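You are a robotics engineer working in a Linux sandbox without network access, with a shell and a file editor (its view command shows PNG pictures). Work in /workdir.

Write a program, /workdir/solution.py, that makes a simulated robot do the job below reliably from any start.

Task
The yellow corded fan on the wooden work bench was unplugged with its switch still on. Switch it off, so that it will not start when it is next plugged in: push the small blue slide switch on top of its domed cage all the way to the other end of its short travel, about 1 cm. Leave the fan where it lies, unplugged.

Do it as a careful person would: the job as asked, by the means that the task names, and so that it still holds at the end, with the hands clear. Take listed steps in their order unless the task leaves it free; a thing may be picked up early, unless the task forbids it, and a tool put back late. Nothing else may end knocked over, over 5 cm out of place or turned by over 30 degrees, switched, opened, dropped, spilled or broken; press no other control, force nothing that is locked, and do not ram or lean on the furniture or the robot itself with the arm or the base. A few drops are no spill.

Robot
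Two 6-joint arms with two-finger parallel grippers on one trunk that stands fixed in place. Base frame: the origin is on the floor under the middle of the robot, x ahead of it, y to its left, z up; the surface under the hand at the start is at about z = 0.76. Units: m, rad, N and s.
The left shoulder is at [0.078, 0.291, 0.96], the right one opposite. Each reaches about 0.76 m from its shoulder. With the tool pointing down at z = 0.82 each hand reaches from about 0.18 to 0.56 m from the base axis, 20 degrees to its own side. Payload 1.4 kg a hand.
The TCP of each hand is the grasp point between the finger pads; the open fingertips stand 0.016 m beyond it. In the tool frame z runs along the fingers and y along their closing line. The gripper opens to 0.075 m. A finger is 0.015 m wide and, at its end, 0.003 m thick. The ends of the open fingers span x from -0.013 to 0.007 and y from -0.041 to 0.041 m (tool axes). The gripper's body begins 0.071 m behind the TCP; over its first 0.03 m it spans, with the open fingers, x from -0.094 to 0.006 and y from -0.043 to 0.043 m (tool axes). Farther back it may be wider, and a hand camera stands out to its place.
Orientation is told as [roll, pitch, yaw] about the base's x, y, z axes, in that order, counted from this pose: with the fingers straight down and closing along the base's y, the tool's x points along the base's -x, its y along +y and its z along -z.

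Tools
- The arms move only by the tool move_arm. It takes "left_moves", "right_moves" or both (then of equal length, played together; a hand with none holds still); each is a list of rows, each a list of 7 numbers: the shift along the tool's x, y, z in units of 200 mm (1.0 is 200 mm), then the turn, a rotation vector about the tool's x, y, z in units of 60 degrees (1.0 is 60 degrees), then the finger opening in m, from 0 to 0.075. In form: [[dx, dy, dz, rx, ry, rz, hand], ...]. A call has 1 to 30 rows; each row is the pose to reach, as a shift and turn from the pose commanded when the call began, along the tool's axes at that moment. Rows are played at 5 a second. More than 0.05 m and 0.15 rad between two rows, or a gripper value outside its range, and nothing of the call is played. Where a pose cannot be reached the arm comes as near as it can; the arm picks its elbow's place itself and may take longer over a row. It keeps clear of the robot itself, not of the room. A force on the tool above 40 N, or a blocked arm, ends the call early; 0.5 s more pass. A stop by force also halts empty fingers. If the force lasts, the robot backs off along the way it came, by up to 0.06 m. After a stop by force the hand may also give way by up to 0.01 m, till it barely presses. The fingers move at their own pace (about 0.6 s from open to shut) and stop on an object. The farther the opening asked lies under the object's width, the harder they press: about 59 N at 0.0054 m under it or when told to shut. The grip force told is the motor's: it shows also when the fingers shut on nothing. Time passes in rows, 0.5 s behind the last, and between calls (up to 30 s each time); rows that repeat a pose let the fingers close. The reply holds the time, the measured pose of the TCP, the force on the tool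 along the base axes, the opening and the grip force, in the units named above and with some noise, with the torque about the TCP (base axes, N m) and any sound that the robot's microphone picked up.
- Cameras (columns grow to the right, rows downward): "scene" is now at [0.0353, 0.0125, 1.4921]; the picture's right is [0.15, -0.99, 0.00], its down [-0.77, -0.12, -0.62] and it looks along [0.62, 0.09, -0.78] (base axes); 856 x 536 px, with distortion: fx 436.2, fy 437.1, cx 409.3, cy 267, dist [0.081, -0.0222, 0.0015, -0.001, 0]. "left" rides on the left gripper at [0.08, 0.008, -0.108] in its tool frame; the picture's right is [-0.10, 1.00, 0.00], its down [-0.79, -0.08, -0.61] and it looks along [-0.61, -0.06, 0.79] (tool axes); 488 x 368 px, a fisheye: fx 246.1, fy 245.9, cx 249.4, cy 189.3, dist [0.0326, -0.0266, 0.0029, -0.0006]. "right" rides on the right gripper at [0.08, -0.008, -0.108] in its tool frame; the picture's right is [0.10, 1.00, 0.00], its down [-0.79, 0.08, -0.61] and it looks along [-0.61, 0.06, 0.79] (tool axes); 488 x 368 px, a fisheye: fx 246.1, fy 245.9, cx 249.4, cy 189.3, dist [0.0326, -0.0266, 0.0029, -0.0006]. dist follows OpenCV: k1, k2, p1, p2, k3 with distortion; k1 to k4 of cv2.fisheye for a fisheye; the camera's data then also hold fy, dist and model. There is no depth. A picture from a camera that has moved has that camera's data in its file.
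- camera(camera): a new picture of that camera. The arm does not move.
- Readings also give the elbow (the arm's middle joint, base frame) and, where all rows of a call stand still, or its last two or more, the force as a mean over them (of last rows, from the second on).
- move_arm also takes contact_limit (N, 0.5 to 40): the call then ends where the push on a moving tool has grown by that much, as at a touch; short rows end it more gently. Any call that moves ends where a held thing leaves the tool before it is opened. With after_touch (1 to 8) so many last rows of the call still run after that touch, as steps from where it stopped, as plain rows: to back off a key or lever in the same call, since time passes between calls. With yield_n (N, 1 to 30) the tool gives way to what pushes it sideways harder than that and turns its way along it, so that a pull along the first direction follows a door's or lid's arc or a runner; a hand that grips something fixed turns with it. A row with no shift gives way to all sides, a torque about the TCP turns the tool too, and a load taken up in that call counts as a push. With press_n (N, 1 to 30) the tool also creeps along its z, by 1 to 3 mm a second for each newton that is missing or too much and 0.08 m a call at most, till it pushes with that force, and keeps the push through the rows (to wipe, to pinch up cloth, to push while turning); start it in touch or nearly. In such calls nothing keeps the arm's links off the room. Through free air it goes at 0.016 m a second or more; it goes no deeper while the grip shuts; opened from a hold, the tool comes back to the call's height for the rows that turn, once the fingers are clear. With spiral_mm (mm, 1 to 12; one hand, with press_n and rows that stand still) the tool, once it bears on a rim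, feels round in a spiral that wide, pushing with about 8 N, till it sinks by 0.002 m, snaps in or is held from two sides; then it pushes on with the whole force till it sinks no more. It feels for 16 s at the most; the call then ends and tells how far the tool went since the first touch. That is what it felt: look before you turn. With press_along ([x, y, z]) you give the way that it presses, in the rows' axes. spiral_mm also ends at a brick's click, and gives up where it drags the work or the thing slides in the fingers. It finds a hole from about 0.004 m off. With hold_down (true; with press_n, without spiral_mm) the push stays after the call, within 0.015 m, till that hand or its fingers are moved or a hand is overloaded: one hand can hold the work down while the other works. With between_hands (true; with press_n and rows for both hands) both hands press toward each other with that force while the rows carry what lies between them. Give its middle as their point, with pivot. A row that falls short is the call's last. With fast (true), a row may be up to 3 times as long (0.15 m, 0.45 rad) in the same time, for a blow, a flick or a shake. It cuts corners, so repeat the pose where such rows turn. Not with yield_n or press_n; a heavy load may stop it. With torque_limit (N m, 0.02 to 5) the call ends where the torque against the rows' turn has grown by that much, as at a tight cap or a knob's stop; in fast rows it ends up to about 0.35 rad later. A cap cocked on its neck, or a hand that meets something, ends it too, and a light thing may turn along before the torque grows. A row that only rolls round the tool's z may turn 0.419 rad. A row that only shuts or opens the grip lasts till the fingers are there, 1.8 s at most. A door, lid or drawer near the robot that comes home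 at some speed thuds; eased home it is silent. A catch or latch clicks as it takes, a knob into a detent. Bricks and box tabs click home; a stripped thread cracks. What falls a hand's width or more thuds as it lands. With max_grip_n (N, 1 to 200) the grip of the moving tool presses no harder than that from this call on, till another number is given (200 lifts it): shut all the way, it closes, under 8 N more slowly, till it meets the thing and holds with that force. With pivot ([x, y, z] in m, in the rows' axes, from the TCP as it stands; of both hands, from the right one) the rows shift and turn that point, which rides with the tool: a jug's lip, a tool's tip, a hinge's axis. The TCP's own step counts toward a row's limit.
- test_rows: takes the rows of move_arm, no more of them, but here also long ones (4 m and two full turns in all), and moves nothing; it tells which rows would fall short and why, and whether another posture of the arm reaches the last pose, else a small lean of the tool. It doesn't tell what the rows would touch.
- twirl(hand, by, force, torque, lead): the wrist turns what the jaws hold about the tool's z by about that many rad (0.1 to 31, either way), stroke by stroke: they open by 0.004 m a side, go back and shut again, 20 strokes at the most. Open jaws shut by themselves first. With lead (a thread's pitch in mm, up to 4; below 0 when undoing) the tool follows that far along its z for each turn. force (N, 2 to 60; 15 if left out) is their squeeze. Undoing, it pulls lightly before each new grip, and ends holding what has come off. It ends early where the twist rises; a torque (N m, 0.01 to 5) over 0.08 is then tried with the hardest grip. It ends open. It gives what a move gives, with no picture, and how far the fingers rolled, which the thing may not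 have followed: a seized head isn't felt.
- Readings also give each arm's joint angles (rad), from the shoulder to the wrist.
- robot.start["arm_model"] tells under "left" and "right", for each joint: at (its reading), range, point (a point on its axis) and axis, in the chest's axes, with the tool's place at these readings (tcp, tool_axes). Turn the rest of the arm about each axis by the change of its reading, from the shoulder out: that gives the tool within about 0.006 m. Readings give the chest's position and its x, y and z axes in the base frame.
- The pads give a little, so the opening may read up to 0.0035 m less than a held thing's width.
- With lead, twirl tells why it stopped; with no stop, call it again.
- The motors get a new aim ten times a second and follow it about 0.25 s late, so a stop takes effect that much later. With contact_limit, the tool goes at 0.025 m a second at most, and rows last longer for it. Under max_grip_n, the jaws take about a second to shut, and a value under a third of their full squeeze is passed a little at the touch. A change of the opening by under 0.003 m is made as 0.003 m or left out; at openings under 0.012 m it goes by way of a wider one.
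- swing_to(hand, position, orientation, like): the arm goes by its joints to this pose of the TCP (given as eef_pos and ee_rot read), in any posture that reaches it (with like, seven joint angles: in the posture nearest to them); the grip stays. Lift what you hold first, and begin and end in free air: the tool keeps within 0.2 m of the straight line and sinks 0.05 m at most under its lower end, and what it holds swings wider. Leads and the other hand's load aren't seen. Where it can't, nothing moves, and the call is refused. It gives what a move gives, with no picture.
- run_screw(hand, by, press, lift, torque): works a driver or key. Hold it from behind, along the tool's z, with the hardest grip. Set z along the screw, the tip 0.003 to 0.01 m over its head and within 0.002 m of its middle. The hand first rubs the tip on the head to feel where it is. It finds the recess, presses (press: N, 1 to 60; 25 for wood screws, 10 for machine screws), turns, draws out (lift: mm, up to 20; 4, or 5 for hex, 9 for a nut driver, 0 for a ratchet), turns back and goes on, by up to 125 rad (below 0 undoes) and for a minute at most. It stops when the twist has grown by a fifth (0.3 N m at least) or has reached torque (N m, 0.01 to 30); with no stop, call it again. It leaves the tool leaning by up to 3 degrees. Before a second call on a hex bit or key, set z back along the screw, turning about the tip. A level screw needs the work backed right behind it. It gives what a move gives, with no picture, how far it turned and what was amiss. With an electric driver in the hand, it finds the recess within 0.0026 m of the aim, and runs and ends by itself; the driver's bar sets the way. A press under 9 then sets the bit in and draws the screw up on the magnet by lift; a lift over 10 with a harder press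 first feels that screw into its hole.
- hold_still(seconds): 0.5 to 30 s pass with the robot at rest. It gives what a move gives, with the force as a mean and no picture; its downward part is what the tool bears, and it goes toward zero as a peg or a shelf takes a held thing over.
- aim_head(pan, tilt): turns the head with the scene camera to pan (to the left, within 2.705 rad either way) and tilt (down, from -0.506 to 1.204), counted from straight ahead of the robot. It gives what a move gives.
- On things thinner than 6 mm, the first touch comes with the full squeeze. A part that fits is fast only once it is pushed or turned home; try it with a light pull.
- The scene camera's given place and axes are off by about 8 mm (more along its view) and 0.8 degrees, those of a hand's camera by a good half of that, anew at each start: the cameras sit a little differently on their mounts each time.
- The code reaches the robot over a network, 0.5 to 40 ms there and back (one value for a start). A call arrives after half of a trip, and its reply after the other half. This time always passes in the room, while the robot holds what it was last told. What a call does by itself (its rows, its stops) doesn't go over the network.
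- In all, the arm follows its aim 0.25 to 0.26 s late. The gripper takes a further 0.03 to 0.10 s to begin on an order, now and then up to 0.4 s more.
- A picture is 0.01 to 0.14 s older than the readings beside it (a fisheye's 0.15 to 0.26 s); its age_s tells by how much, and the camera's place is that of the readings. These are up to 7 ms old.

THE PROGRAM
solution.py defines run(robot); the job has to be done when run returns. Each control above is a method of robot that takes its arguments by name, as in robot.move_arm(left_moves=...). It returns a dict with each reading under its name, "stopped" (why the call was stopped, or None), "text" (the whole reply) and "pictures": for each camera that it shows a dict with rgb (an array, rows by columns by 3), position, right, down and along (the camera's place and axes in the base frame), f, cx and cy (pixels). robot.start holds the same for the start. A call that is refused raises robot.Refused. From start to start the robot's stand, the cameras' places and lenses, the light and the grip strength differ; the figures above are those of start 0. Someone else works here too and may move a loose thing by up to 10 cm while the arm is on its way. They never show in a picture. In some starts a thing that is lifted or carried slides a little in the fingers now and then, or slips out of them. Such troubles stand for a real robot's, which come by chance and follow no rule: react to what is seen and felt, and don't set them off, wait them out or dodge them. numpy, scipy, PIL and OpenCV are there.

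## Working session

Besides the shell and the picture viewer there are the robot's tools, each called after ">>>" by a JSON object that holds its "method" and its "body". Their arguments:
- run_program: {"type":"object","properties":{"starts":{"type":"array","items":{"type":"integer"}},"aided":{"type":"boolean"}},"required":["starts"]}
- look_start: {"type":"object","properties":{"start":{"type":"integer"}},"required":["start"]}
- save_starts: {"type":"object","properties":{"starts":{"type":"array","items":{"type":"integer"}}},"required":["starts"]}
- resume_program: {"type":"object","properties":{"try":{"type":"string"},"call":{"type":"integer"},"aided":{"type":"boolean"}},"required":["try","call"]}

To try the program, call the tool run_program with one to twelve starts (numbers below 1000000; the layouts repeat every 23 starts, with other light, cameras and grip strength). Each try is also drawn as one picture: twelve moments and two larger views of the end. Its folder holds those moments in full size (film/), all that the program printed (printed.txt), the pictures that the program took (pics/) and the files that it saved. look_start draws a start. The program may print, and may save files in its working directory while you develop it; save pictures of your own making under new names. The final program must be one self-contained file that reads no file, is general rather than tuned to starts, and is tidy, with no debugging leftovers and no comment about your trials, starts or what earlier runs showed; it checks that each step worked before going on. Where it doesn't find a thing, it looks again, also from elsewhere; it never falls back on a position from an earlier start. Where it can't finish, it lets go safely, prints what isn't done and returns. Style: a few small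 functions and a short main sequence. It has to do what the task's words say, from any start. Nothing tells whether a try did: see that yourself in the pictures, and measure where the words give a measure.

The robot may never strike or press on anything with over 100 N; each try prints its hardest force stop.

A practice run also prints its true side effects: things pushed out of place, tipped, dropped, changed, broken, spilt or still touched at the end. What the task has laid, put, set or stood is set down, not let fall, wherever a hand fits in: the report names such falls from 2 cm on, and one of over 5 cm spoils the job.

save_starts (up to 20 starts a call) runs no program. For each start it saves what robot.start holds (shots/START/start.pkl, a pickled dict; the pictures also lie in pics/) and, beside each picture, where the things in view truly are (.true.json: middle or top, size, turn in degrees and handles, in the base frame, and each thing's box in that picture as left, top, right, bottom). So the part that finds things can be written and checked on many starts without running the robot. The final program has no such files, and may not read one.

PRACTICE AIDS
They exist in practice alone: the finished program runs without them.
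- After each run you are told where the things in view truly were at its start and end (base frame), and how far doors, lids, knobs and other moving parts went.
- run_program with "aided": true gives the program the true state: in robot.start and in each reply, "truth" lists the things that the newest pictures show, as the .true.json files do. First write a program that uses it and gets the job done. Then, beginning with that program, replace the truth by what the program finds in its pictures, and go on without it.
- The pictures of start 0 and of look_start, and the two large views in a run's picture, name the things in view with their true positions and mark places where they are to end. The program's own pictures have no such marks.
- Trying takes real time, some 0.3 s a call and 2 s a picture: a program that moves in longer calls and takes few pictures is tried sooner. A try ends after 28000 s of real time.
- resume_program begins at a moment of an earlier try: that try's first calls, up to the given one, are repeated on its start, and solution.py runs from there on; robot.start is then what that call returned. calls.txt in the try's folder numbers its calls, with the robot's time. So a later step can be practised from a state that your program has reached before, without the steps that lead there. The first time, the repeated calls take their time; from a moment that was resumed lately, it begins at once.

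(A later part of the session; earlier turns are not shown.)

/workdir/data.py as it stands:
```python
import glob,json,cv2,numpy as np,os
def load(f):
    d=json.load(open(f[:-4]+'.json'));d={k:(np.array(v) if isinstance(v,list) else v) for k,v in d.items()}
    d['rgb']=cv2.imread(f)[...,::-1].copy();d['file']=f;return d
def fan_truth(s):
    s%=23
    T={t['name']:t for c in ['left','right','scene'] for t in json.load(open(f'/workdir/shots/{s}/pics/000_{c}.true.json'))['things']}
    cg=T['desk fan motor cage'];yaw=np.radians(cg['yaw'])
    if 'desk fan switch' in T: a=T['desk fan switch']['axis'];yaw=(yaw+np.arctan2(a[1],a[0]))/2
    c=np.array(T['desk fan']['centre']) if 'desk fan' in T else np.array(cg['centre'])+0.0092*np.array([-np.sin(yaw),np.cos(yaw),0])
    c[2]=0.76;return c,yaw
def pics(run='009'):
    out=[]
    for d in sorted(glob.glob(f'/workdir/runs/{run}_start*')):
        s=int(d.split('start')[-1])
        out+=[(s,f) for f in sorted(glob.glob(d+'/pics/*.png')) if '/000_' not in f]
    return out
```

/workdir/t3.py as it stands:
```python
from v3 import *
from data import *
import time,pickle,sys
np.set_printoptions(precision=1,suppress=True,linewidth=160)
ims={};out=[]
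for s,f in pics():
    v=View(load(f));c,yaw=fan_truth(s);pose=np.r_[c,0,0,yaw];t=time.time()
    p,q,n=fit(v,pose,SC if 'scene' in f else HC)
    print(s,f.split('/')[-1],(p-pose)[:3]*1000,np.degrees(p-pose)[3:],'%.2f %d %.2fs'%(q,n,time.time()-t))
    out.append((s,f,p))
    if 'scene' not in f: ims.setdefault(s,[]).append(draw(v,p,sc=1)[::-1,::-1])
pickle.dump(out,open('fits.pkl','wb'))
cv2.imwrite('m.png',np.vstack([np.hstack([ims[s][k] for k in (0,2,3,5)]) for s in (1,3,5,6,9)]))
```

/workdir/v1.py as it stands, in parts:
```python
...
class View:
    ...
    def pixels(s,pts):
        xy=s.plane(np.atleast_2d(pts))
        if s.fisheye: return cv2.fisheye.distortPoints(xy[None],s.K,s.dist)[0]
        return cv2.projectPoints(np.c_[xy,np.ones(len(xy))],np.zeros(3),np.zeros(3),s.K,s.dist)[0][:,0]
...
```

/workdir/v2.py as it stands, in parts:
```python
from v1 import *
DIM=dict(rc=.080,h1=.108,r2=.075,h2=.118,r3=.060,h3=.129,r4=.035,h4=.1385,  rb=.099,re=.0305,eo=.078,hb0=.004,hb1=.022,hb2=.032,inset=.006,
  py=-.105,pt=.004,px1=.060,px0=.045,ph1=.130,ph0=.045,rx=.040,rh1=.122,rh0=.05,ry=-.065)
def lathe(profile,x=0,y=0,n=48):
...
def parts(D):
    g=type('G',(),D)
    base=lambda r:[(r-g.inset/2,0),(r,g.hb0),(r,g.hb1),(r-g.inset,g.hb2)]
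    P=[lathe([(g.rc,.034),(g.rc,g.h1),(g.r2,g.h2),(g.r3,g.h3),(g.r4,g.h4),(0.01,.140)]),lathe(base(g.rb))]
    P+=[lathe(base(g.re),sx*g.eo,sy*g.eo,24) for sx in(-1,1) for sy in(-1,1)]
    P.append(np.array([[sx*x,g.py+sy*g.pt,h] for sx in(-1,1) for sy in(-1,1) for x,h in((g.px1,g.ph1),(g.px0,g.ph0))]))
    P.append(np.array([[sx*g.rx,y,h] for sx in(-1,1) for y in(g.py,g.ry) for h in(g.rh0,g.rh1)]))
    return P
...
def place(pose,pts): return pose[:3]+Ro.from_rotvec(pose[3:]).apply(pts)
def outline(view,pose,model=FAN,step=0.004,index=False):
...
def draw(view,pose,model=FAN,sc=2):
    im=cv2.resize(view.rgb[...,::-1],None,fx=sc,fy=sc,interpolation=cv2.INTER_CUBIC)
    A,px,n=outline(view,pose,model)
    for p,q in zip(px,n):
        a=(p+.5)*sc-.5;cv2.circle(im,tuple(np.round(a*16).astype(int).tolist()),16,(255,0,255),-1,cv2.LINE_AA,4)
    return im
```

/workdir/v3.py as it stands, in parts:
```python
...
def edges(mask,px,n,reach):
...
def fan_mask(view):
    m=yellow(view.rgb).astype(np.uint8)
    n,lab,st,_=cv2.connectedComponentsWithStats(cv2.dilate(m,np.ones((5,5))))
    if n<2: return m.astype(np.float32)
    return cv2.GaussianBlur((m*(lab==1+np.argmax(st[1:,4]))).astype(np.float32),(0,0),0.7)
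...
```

View /workdir/m.png

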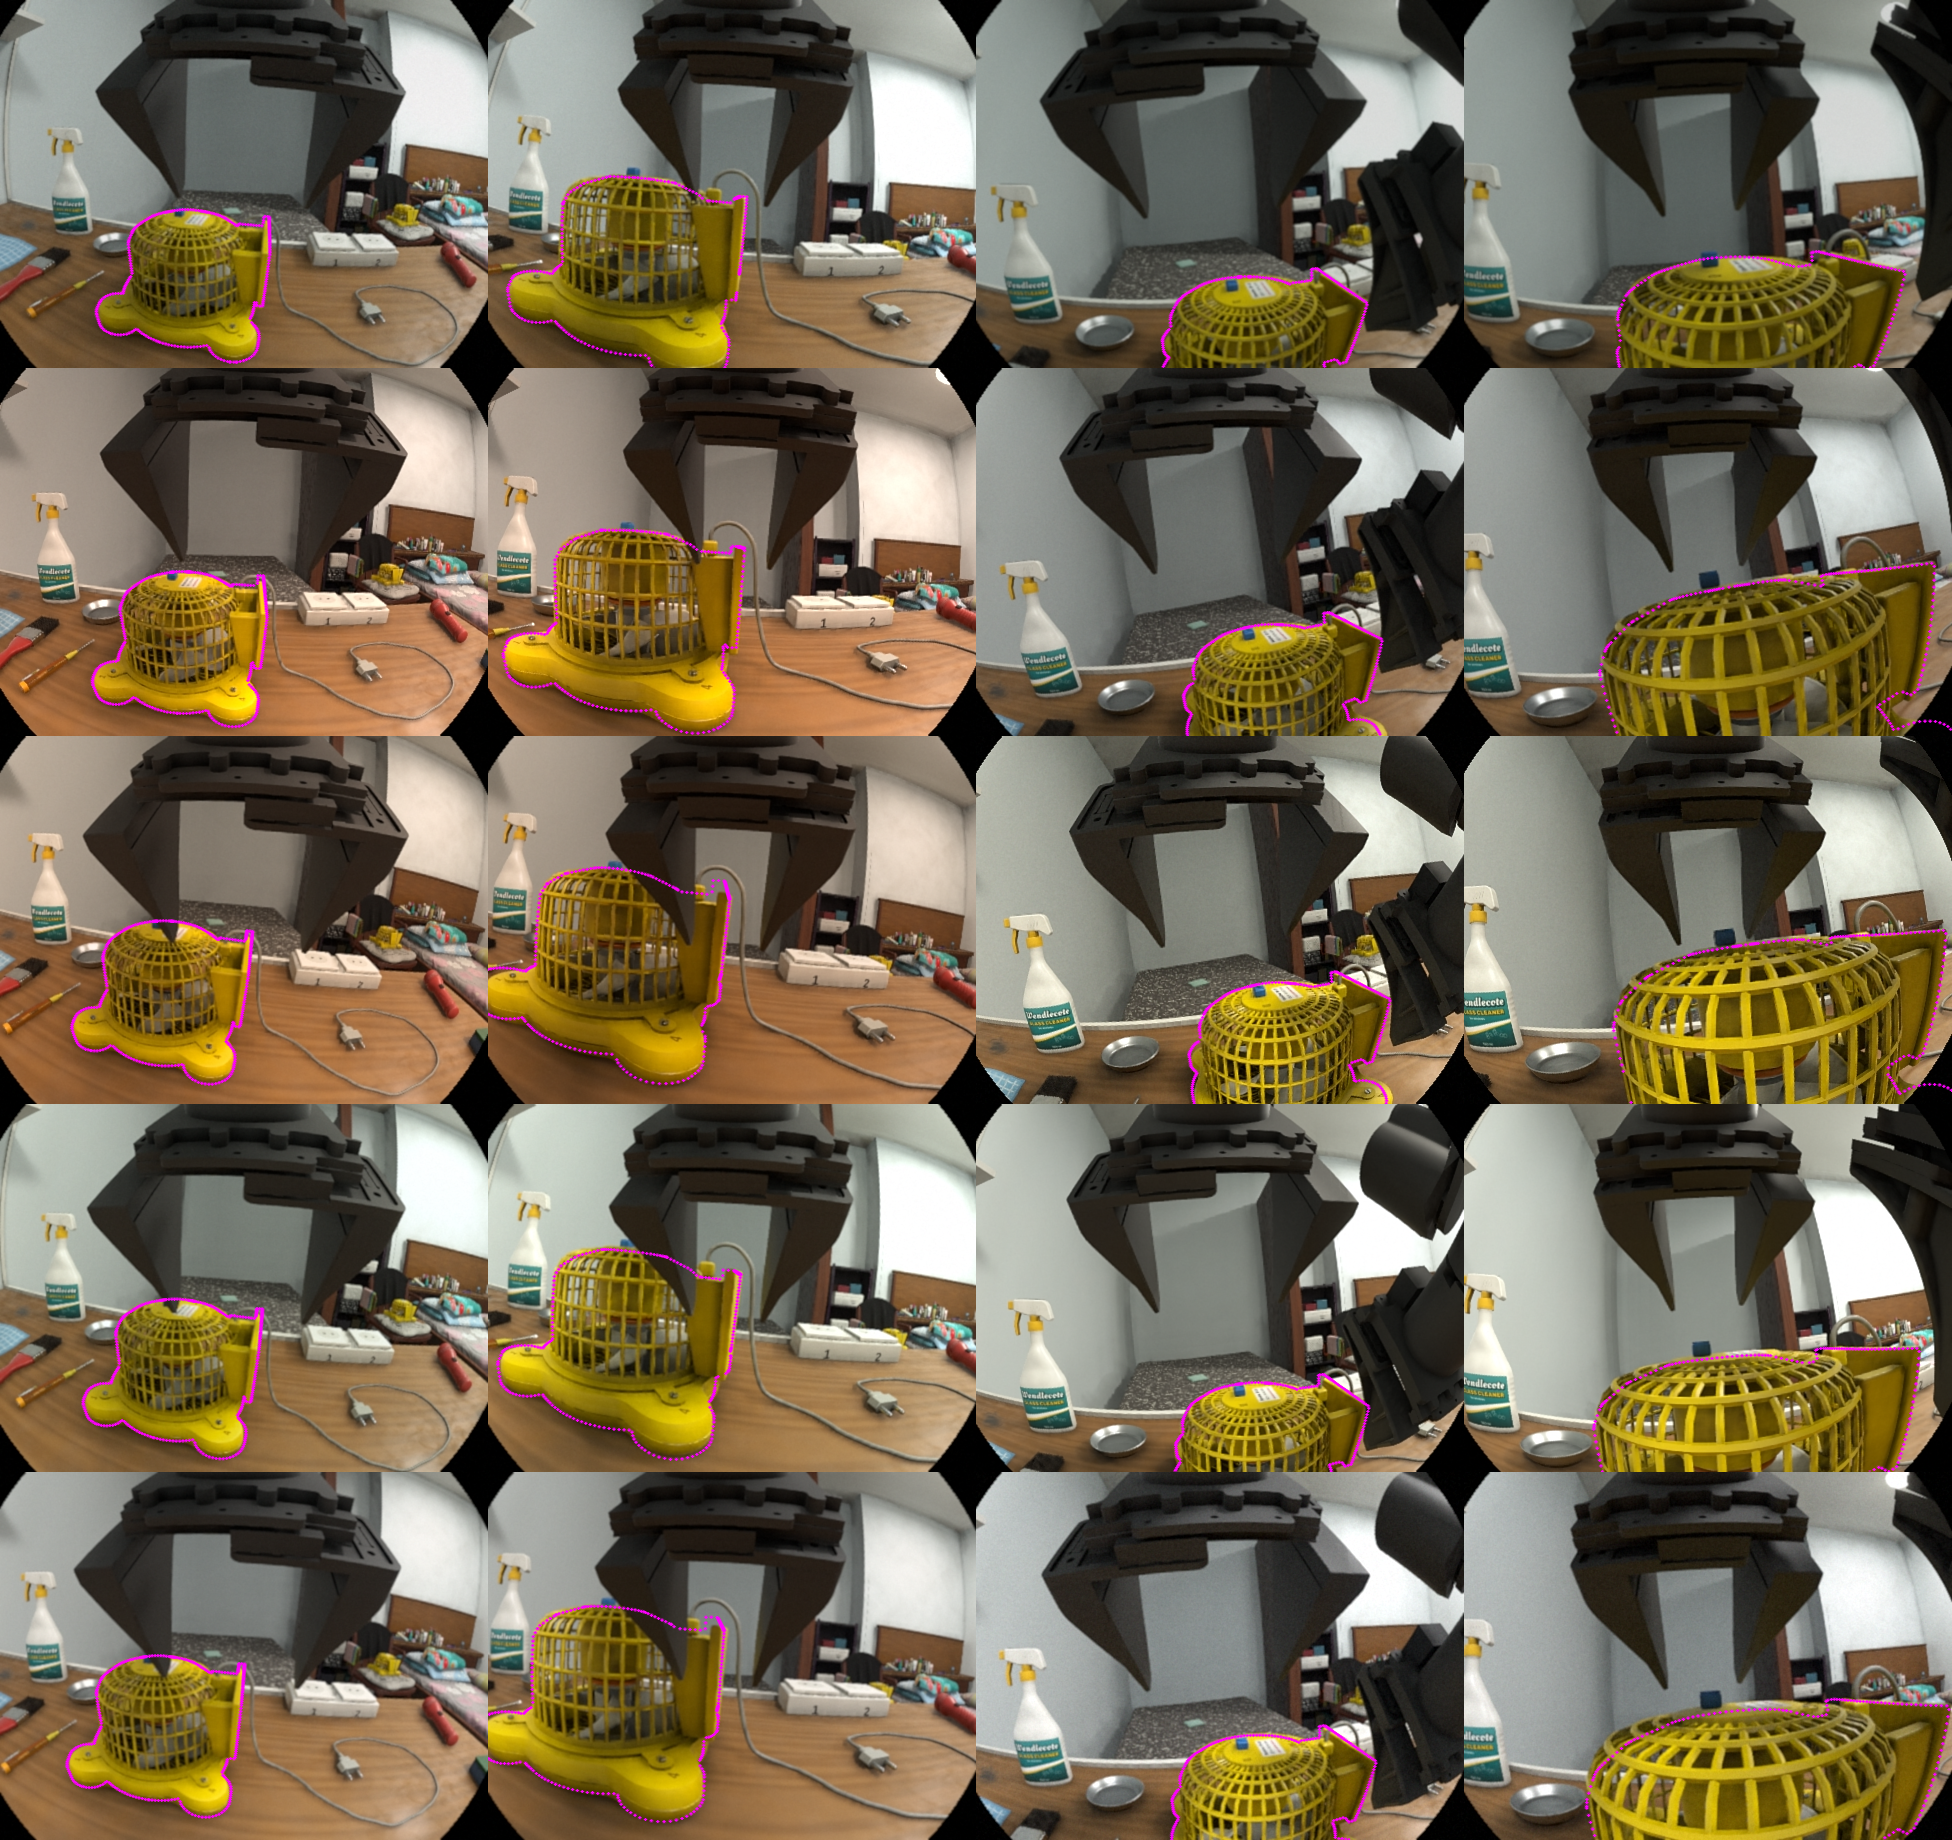

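```bash
cd /workdir && cat > ba.py <<'E'
from v3 import *
from data import *
import pickle,sys
from scipy.sparse import lil_matrix
np.set_printoptions(precision=1,suppress=True,linewidth=160)
out=pickle.load(open('fits.pkl','rb'))
V=[View(load(f)) for s,f,p in out];M=[fan_mask(v) for v in V];P=np.array([p for s,f,p in out])
D=dict(DIM);D['bias']=0.0005;keys=list(D);D0=np.array([D[k] for k in keys])
for it,reach in enumerate([10,8,6,5,4,4]):
    model=parts(D);obs=[]
    for v,m,p in zip(V,M,P):
        A,px,n,I=outline(v,p,model,index=True);ok,e=edges(m,px,n,reach);obs.append((I[ok],e[ok],n[ok]))
    def res1(k,d,p):
        DD=dict(zip(keys,d));allp=np.vstack(parts(DD)) if res1.c[0] is None or not np.array_equal(res1.c[0],d) else res1.c[1]
        res1.c=(d.copy(),allp)
        I,e,n=obs[k];a=allp[I[:,0].astype(int)]*(1-I[:,2:])+allp[I[:,1].astype(int)]*I[:,2:]
        return np.sum((V[k].pixels(place(p,a))-e)*n,axis=1)+DD['bias']*1000
    res1.c=(None,None)
    d=np.array([D[k] for k in keys]);nd=len(d)
    for gn in range(3):
        r=[res1(k,d,P[k]) for k in range(len(V))]
        Jp=[np.array([(res1(k,d,P[k]+1e-5*e)-r[k])/1e-5 for e in np.eye(6)]).T for k in range(len(V))]
        Jd=[[(res1(k,d+1e-5*e,P[k])-r[k])/1e-5 for k in range(len(V))] for e in np.eye(nd)]
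        N=nd+6*len(V);H=np.zeros((N,N));g=np.zeros(N)
        for k in range(len(V)):
            J=np.c_[np.array([Jd[i][k] for i in range(nd)]).T,Jp[k]];w=1/(1+(r[k]/(reach/4))**2)
            ix=np.r_[np.arange(nd),nd+6*k+np.arange(6)];H[np.ix_(ix,ix)]+=J.T@(J*w[:,None]);g[ix]+=J.T@(w*r[k])
            H[ix[nd:],ix[nd:]]+=1/np.array([.02]*3+[.05]*3)**2
        H[np.arange(nd),np.arange(nd)]+=1/.001**2;g[:nd]+=(d-D0)/.001**2
        c=np.zeros(N);c[keys.index('eo')]=c[keys.index('re')]=1;H+=np.outer(c,c)*1e11;g+=c*(c[:nd]@d-0.1085)*1e11
        x=-np.linalg.solve(H,g);d=d+x[:nd];P=P+x[nd:].reshape(-1,6)
    D=dict(zip(keys,d));ra=np.concatenate(r)
    print(it,len(ra),np.median(abs(ra)).round(2),{k:round(v*1000,1) for k,v in D.items()} if it in(0,5) else '')
pickle.dump((D,[(s,f,p) for (s,f,_),p in zip(out,P)]),open('ba.pkl','wb'))
model=parts(D)
sel=[k for k,(s,f,p) in enumerate(out) if s==2]
ims=[draw(V[k],P[k],model,sc=2)[::-1,::-1] for k in np.array(sel)[[1,3,4,6]]]
cv2.imwrite('m.png',np.vstack([np.hstack(ims[:2]),np.hstack(ims[2:])]))
E
time python3 ba.py | sed 's/np.float64//g'
```

```text
0 17053 0.59 {'rc': (83.2), 'h1': (105.5), 'r2': (75.6), 'h2': (122.8), 'r3': (64.9), 'h3': (131.2), 'r4': (41.6), 'h4': (136.9), 'rb': (102.4), 're': (32.2), 'eo': (76.3), 'hb0': (3.5), 'hb1': (19.6), 'hb2': (25.5), 'inset': (2.5), 'py': (-107.9), 'pt': (1.8), 'px1': (56.8), 'px0': (37.5), 'ph1': (127.7), 'ph0': (36.3), 'rx': (43.2), 'rh1': (120.9), 'rh0': (47.2), 'ry': (-61.2), 'bias': (1.7)}
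1 16692 0.54 
2 16586 0.5 
3 16394 0.47 
4 15698 0.42 
5 15492 0.41 {'rc': (82.7), 'h1': (103.4), 'r2': (77.0), 'h2': (120.6), 'r3': (66.2), 'h3': (131.3), 'r4': (35.4), 'h4': (138.2), 'rb': (102.1), 're': (31.3), 'eo': (77.2), 'hb0': (4.9), 'hb1': (18.9), 'hb2': (26.8), 'inset': (2.9), 'py': (-108.2), 'pt': (2.1), 'px1': (57.5), 'px0': (37.7), 'ph1': (127.0), 'ph0': (35.2), 'rx': (42.7), 'rh1': (119.3), 'rh0': (45.5), 'ry': (-65.0), 'bias': (1.3)}
real	0m7.655s
user	0m7.654s
sys	0m0.212s
```

View /workdir/m.png

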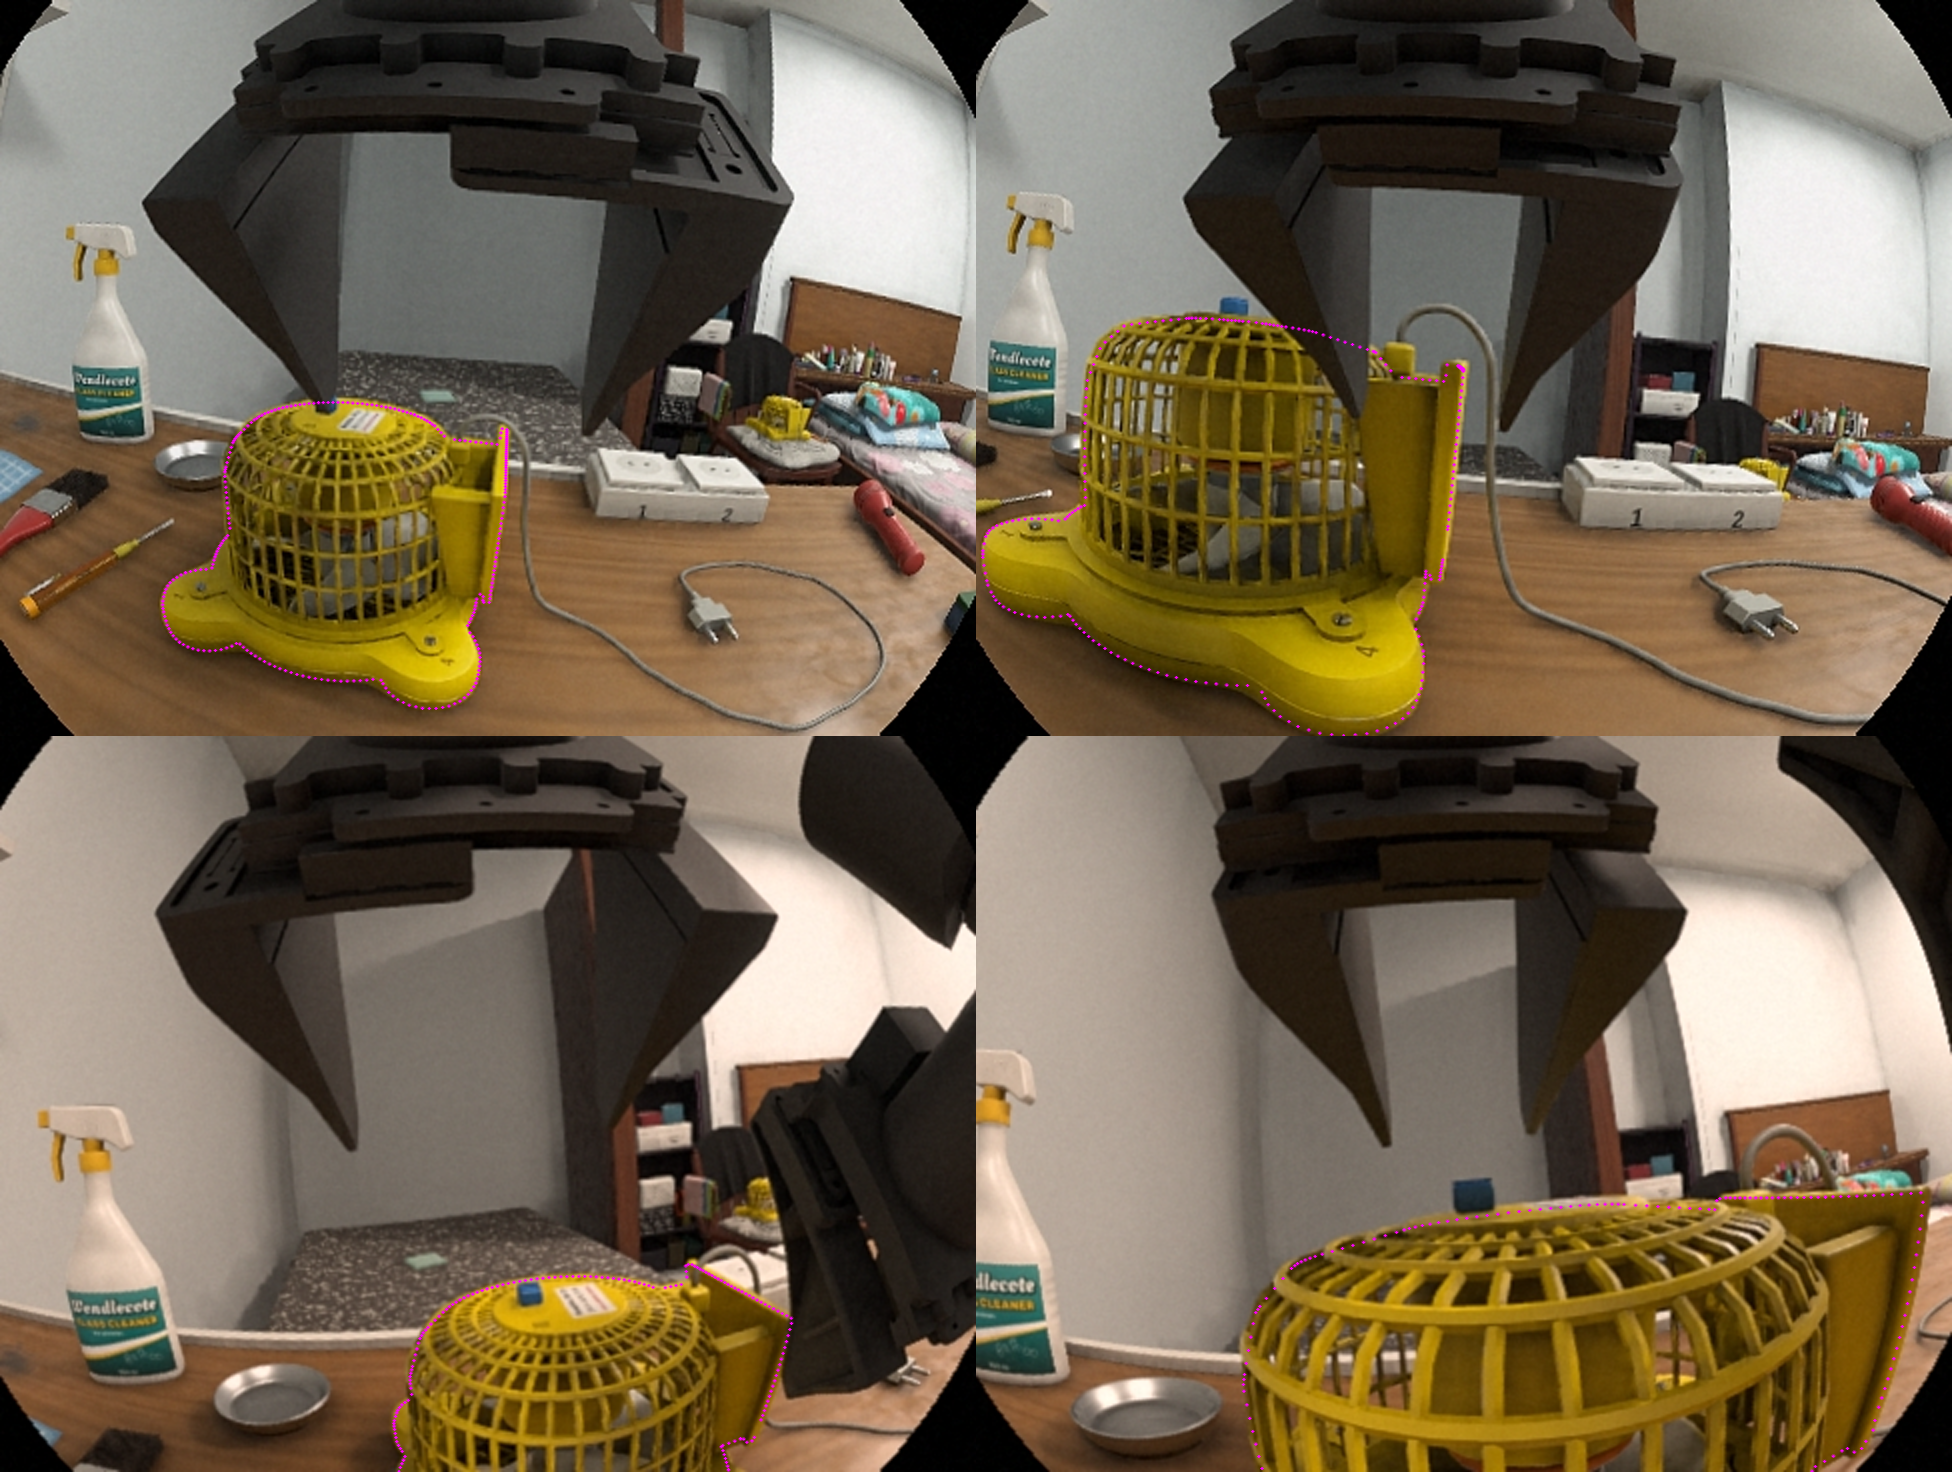

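```bash
cd /workdir && cat >> v3.py <<'E'
def fan_mask(view):
    r,g,b=np.moveaxis(cv2.GaussianBlur(view.rgb.astype(np.float32),(0,0),0.6),2,0)
    lit=g>30
    score=g*np.median((r+b)[lit]/2/g[lit])-(r+b)/2
    core=((score>0.14*g+3)&(r>0.75*g)&(b<0.7*g)).astype(np.uint8)
    n,lab,st,_=cv2.connectedComponentsWithStats(cv2.dilate(core,np.ones((7,7))))
    if n<2: return core.astype(np.float32)
    body=lab==1+np.argmax(st[1:,4])
    level=np.maximum(cv2.dilate(score,np.ones((5,5))),0.35*np.percentile(score[body],80))
    return np.clip(score/level,0,1)*body
E
cat > t4.py <<'E'
from v3 import *
from data import *
ims=[]
L=pics()
for k in [1,6,11,14,19,22,27,30,35,38,44,46,51,54,59,62,67,70,83,86]:
    s,f=L[k];v=View(load(f));m=fan_mask(v)
    im=v.rgb[...,::-1].copy();im[m>0.5]=(255,0,255);ims.append(im[::-1,::-1])
cv2.imwrite('m.png',np.vstack([np.hstack(ims[k:k+4]) for k in range(0,len(ims),4)]))
E
python3 t4.py
```

```text
(no output)
```

View /workdir/m.png

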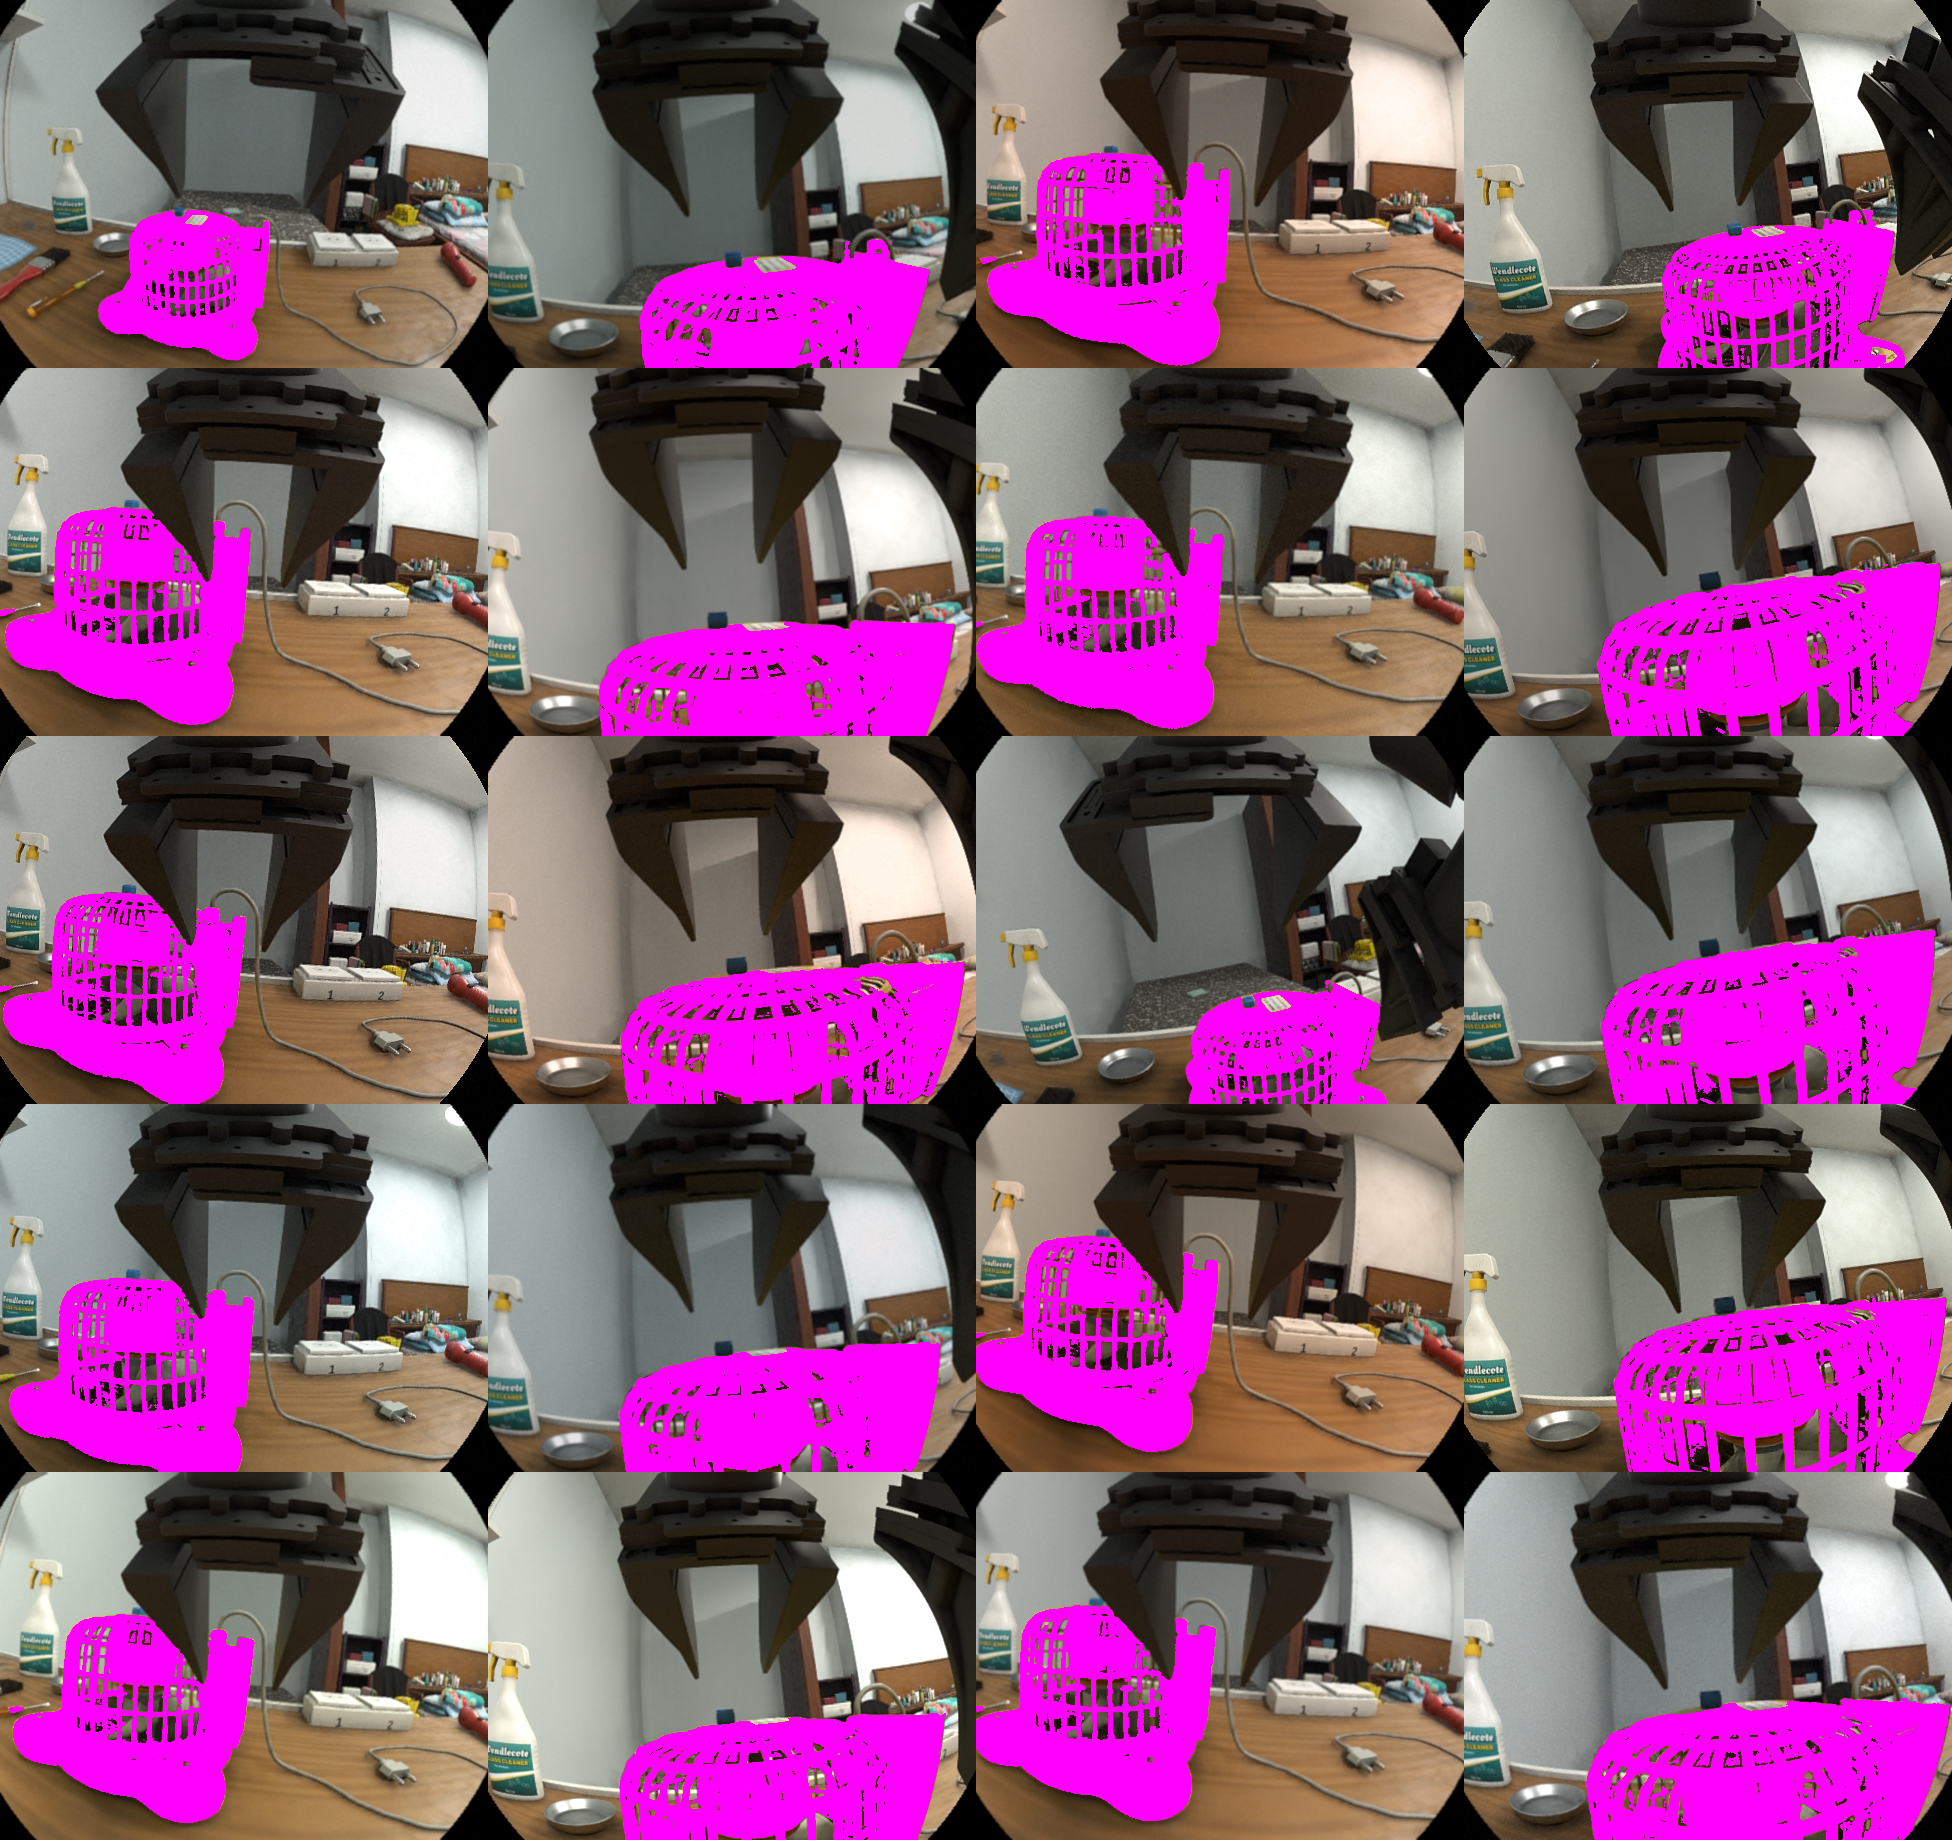

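```bash
cd /workdir && python3 - <<'E'
import re
s=open('v2.py').read()
s=s.replace("""DIM=dict(rc=.080,h1=.108,r2=.075,h2=.118,r3=.060,h3=.129,r4=.035,h4=.1385,  rb=.099,re=.0305,eo=.078,hb0=.004,hb1=.022,hb2=.032,inset=.006,
  py=-.105,pt=.004,px1=.060,px0=.045,ph1=.130,ph0=.045,rx=.040,rh1=.122,rh0=.05,ry=-.065)""",
"""DIM=dict(rc0=.082,rc=.083,h1=.104,r2=.077,h2=.1206,r3=.066,h3=.131,r4=.035,h4=.1395,  rb=.102,re=.0313,eo=.0772,hb0=.004,hb1=.019,hb2=.028,inset=.005,inset0=.003,
  py=-.108,pt=.003,px1=.0575,px0=.038,ph1=.127,ph0=.036,rx=.043,rx0=.035,rh1=.12,rh0=.045,ry=-.065)""")
s=s.replace("(r-g.inset/2,0)","(r-g.inset0,0)").replace("(g.rc,.034)","(g.rc0,.034)")
s=s.replace("[[sx*g.rx,y,h] for sx in(-1,1) for y in(g.py,g.ry) for h in(g.rh0,g.rh1)]","[[sx*x,y,h] for sx in(-1,1) for y in(g.py,g.ry) for x,h in((g.rx0,g.rh0),(g.rx,g.rh1))]")
open('v2.py','w').write(s)
E
python3 t3.py > /dev/null; sed -i 's/\[10,8,6,5,4,4\]/[8,6,5,4,4,4,4,3,3,3]/; s/in(0,5)/in(0,5,9)/' ba.py; python3 ba.py | sed 's/np.float64//g'
```

```text
0 17310 0.3 {'rc0': (85.6), 'rc': (81.8), 'h1': (109.8), 'r2': (77.0), 'h2': (123.4), 'r3': (67.8), 'h3': (133.1), 'r4': (37.3), 'h4': (140.8), 'rb': (102.4), 're': (32.7), 'eo': (75.8), 'hb0': (7.6), 'hb1': (22.6), 'hb2': (30.3), 'inset': (3.3), 'inset0': (5.4), 'py': (-107.2), 'pt': (3.5), 'px1': (55.1), 'px0': (36.0), 'ph1': (130.1), 'ph0': (35.7), 'rx': (44.2), 'rx0': (37.2), 'rh1': (121.8), 'rh0': (42.6), 'ry': (-65.0), 'bias': (0.0)}
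1 17043 0.28 
2 16879 0.27 
3 16676 0.26 
4 16713 0.25 
5 16727 0.25 {'rc0': (85.9), 'rc': (81.2), 'h1': (112.9), 'r2': (76.5), 'h2': (122.8), 'r3': (68.4), 'h3': (132.3), 'r4': (35.7), 'h4': (140.6), 'rb': (102.2), 're': (31.9), 'eo': (76.6), 'hb0': (7.5), 'hb1': (21.0), 'hb2': (29.8), 'inset': (3.2), 'inset0': (4.8), 'py': (-107.4), 'pt': (3.3), 'px1': (55.1), 'px0': (35.9), 'ph1': (129.4), 'ph0': (35.5), 'rx': (44.9), 'rx0': (37.5), 'rh1': (120.5), 'rh0': (42.2), 'ry': (-65.0), 'bias': (0.2)}
6 16744 0.25 
7 16485 0.24 
8 16409 0.24 
9 16388 0.24 {'rc0': (86.0), 'rc': (81.4), 'h1': (112.4), 'r2': (76.6), 'h2': (122.6), 'r3': (68.5), 'h3': (131.9), 'r4': (35.5), 'h4': (140.4), 'rb': (102.2), 're': (31.4), 'eo': (77.1), 'hb0': (7.3), 'hb1': (21.0), 'hb2': (29.3), 'inset': (3.1), 'inset0': (4.4), 'py': (-107.5), 'pt': (3.2), 'px1': (55.4), 'px0': (36.0), 'ph1': (129.2), 'ph0': (35.3), 'rx': (44.8), 'rx0': (37.6), 'rh1': (120.2), 'rh0': (42.1), 'ry': (-65.0), 'bias': (0.2)}
```

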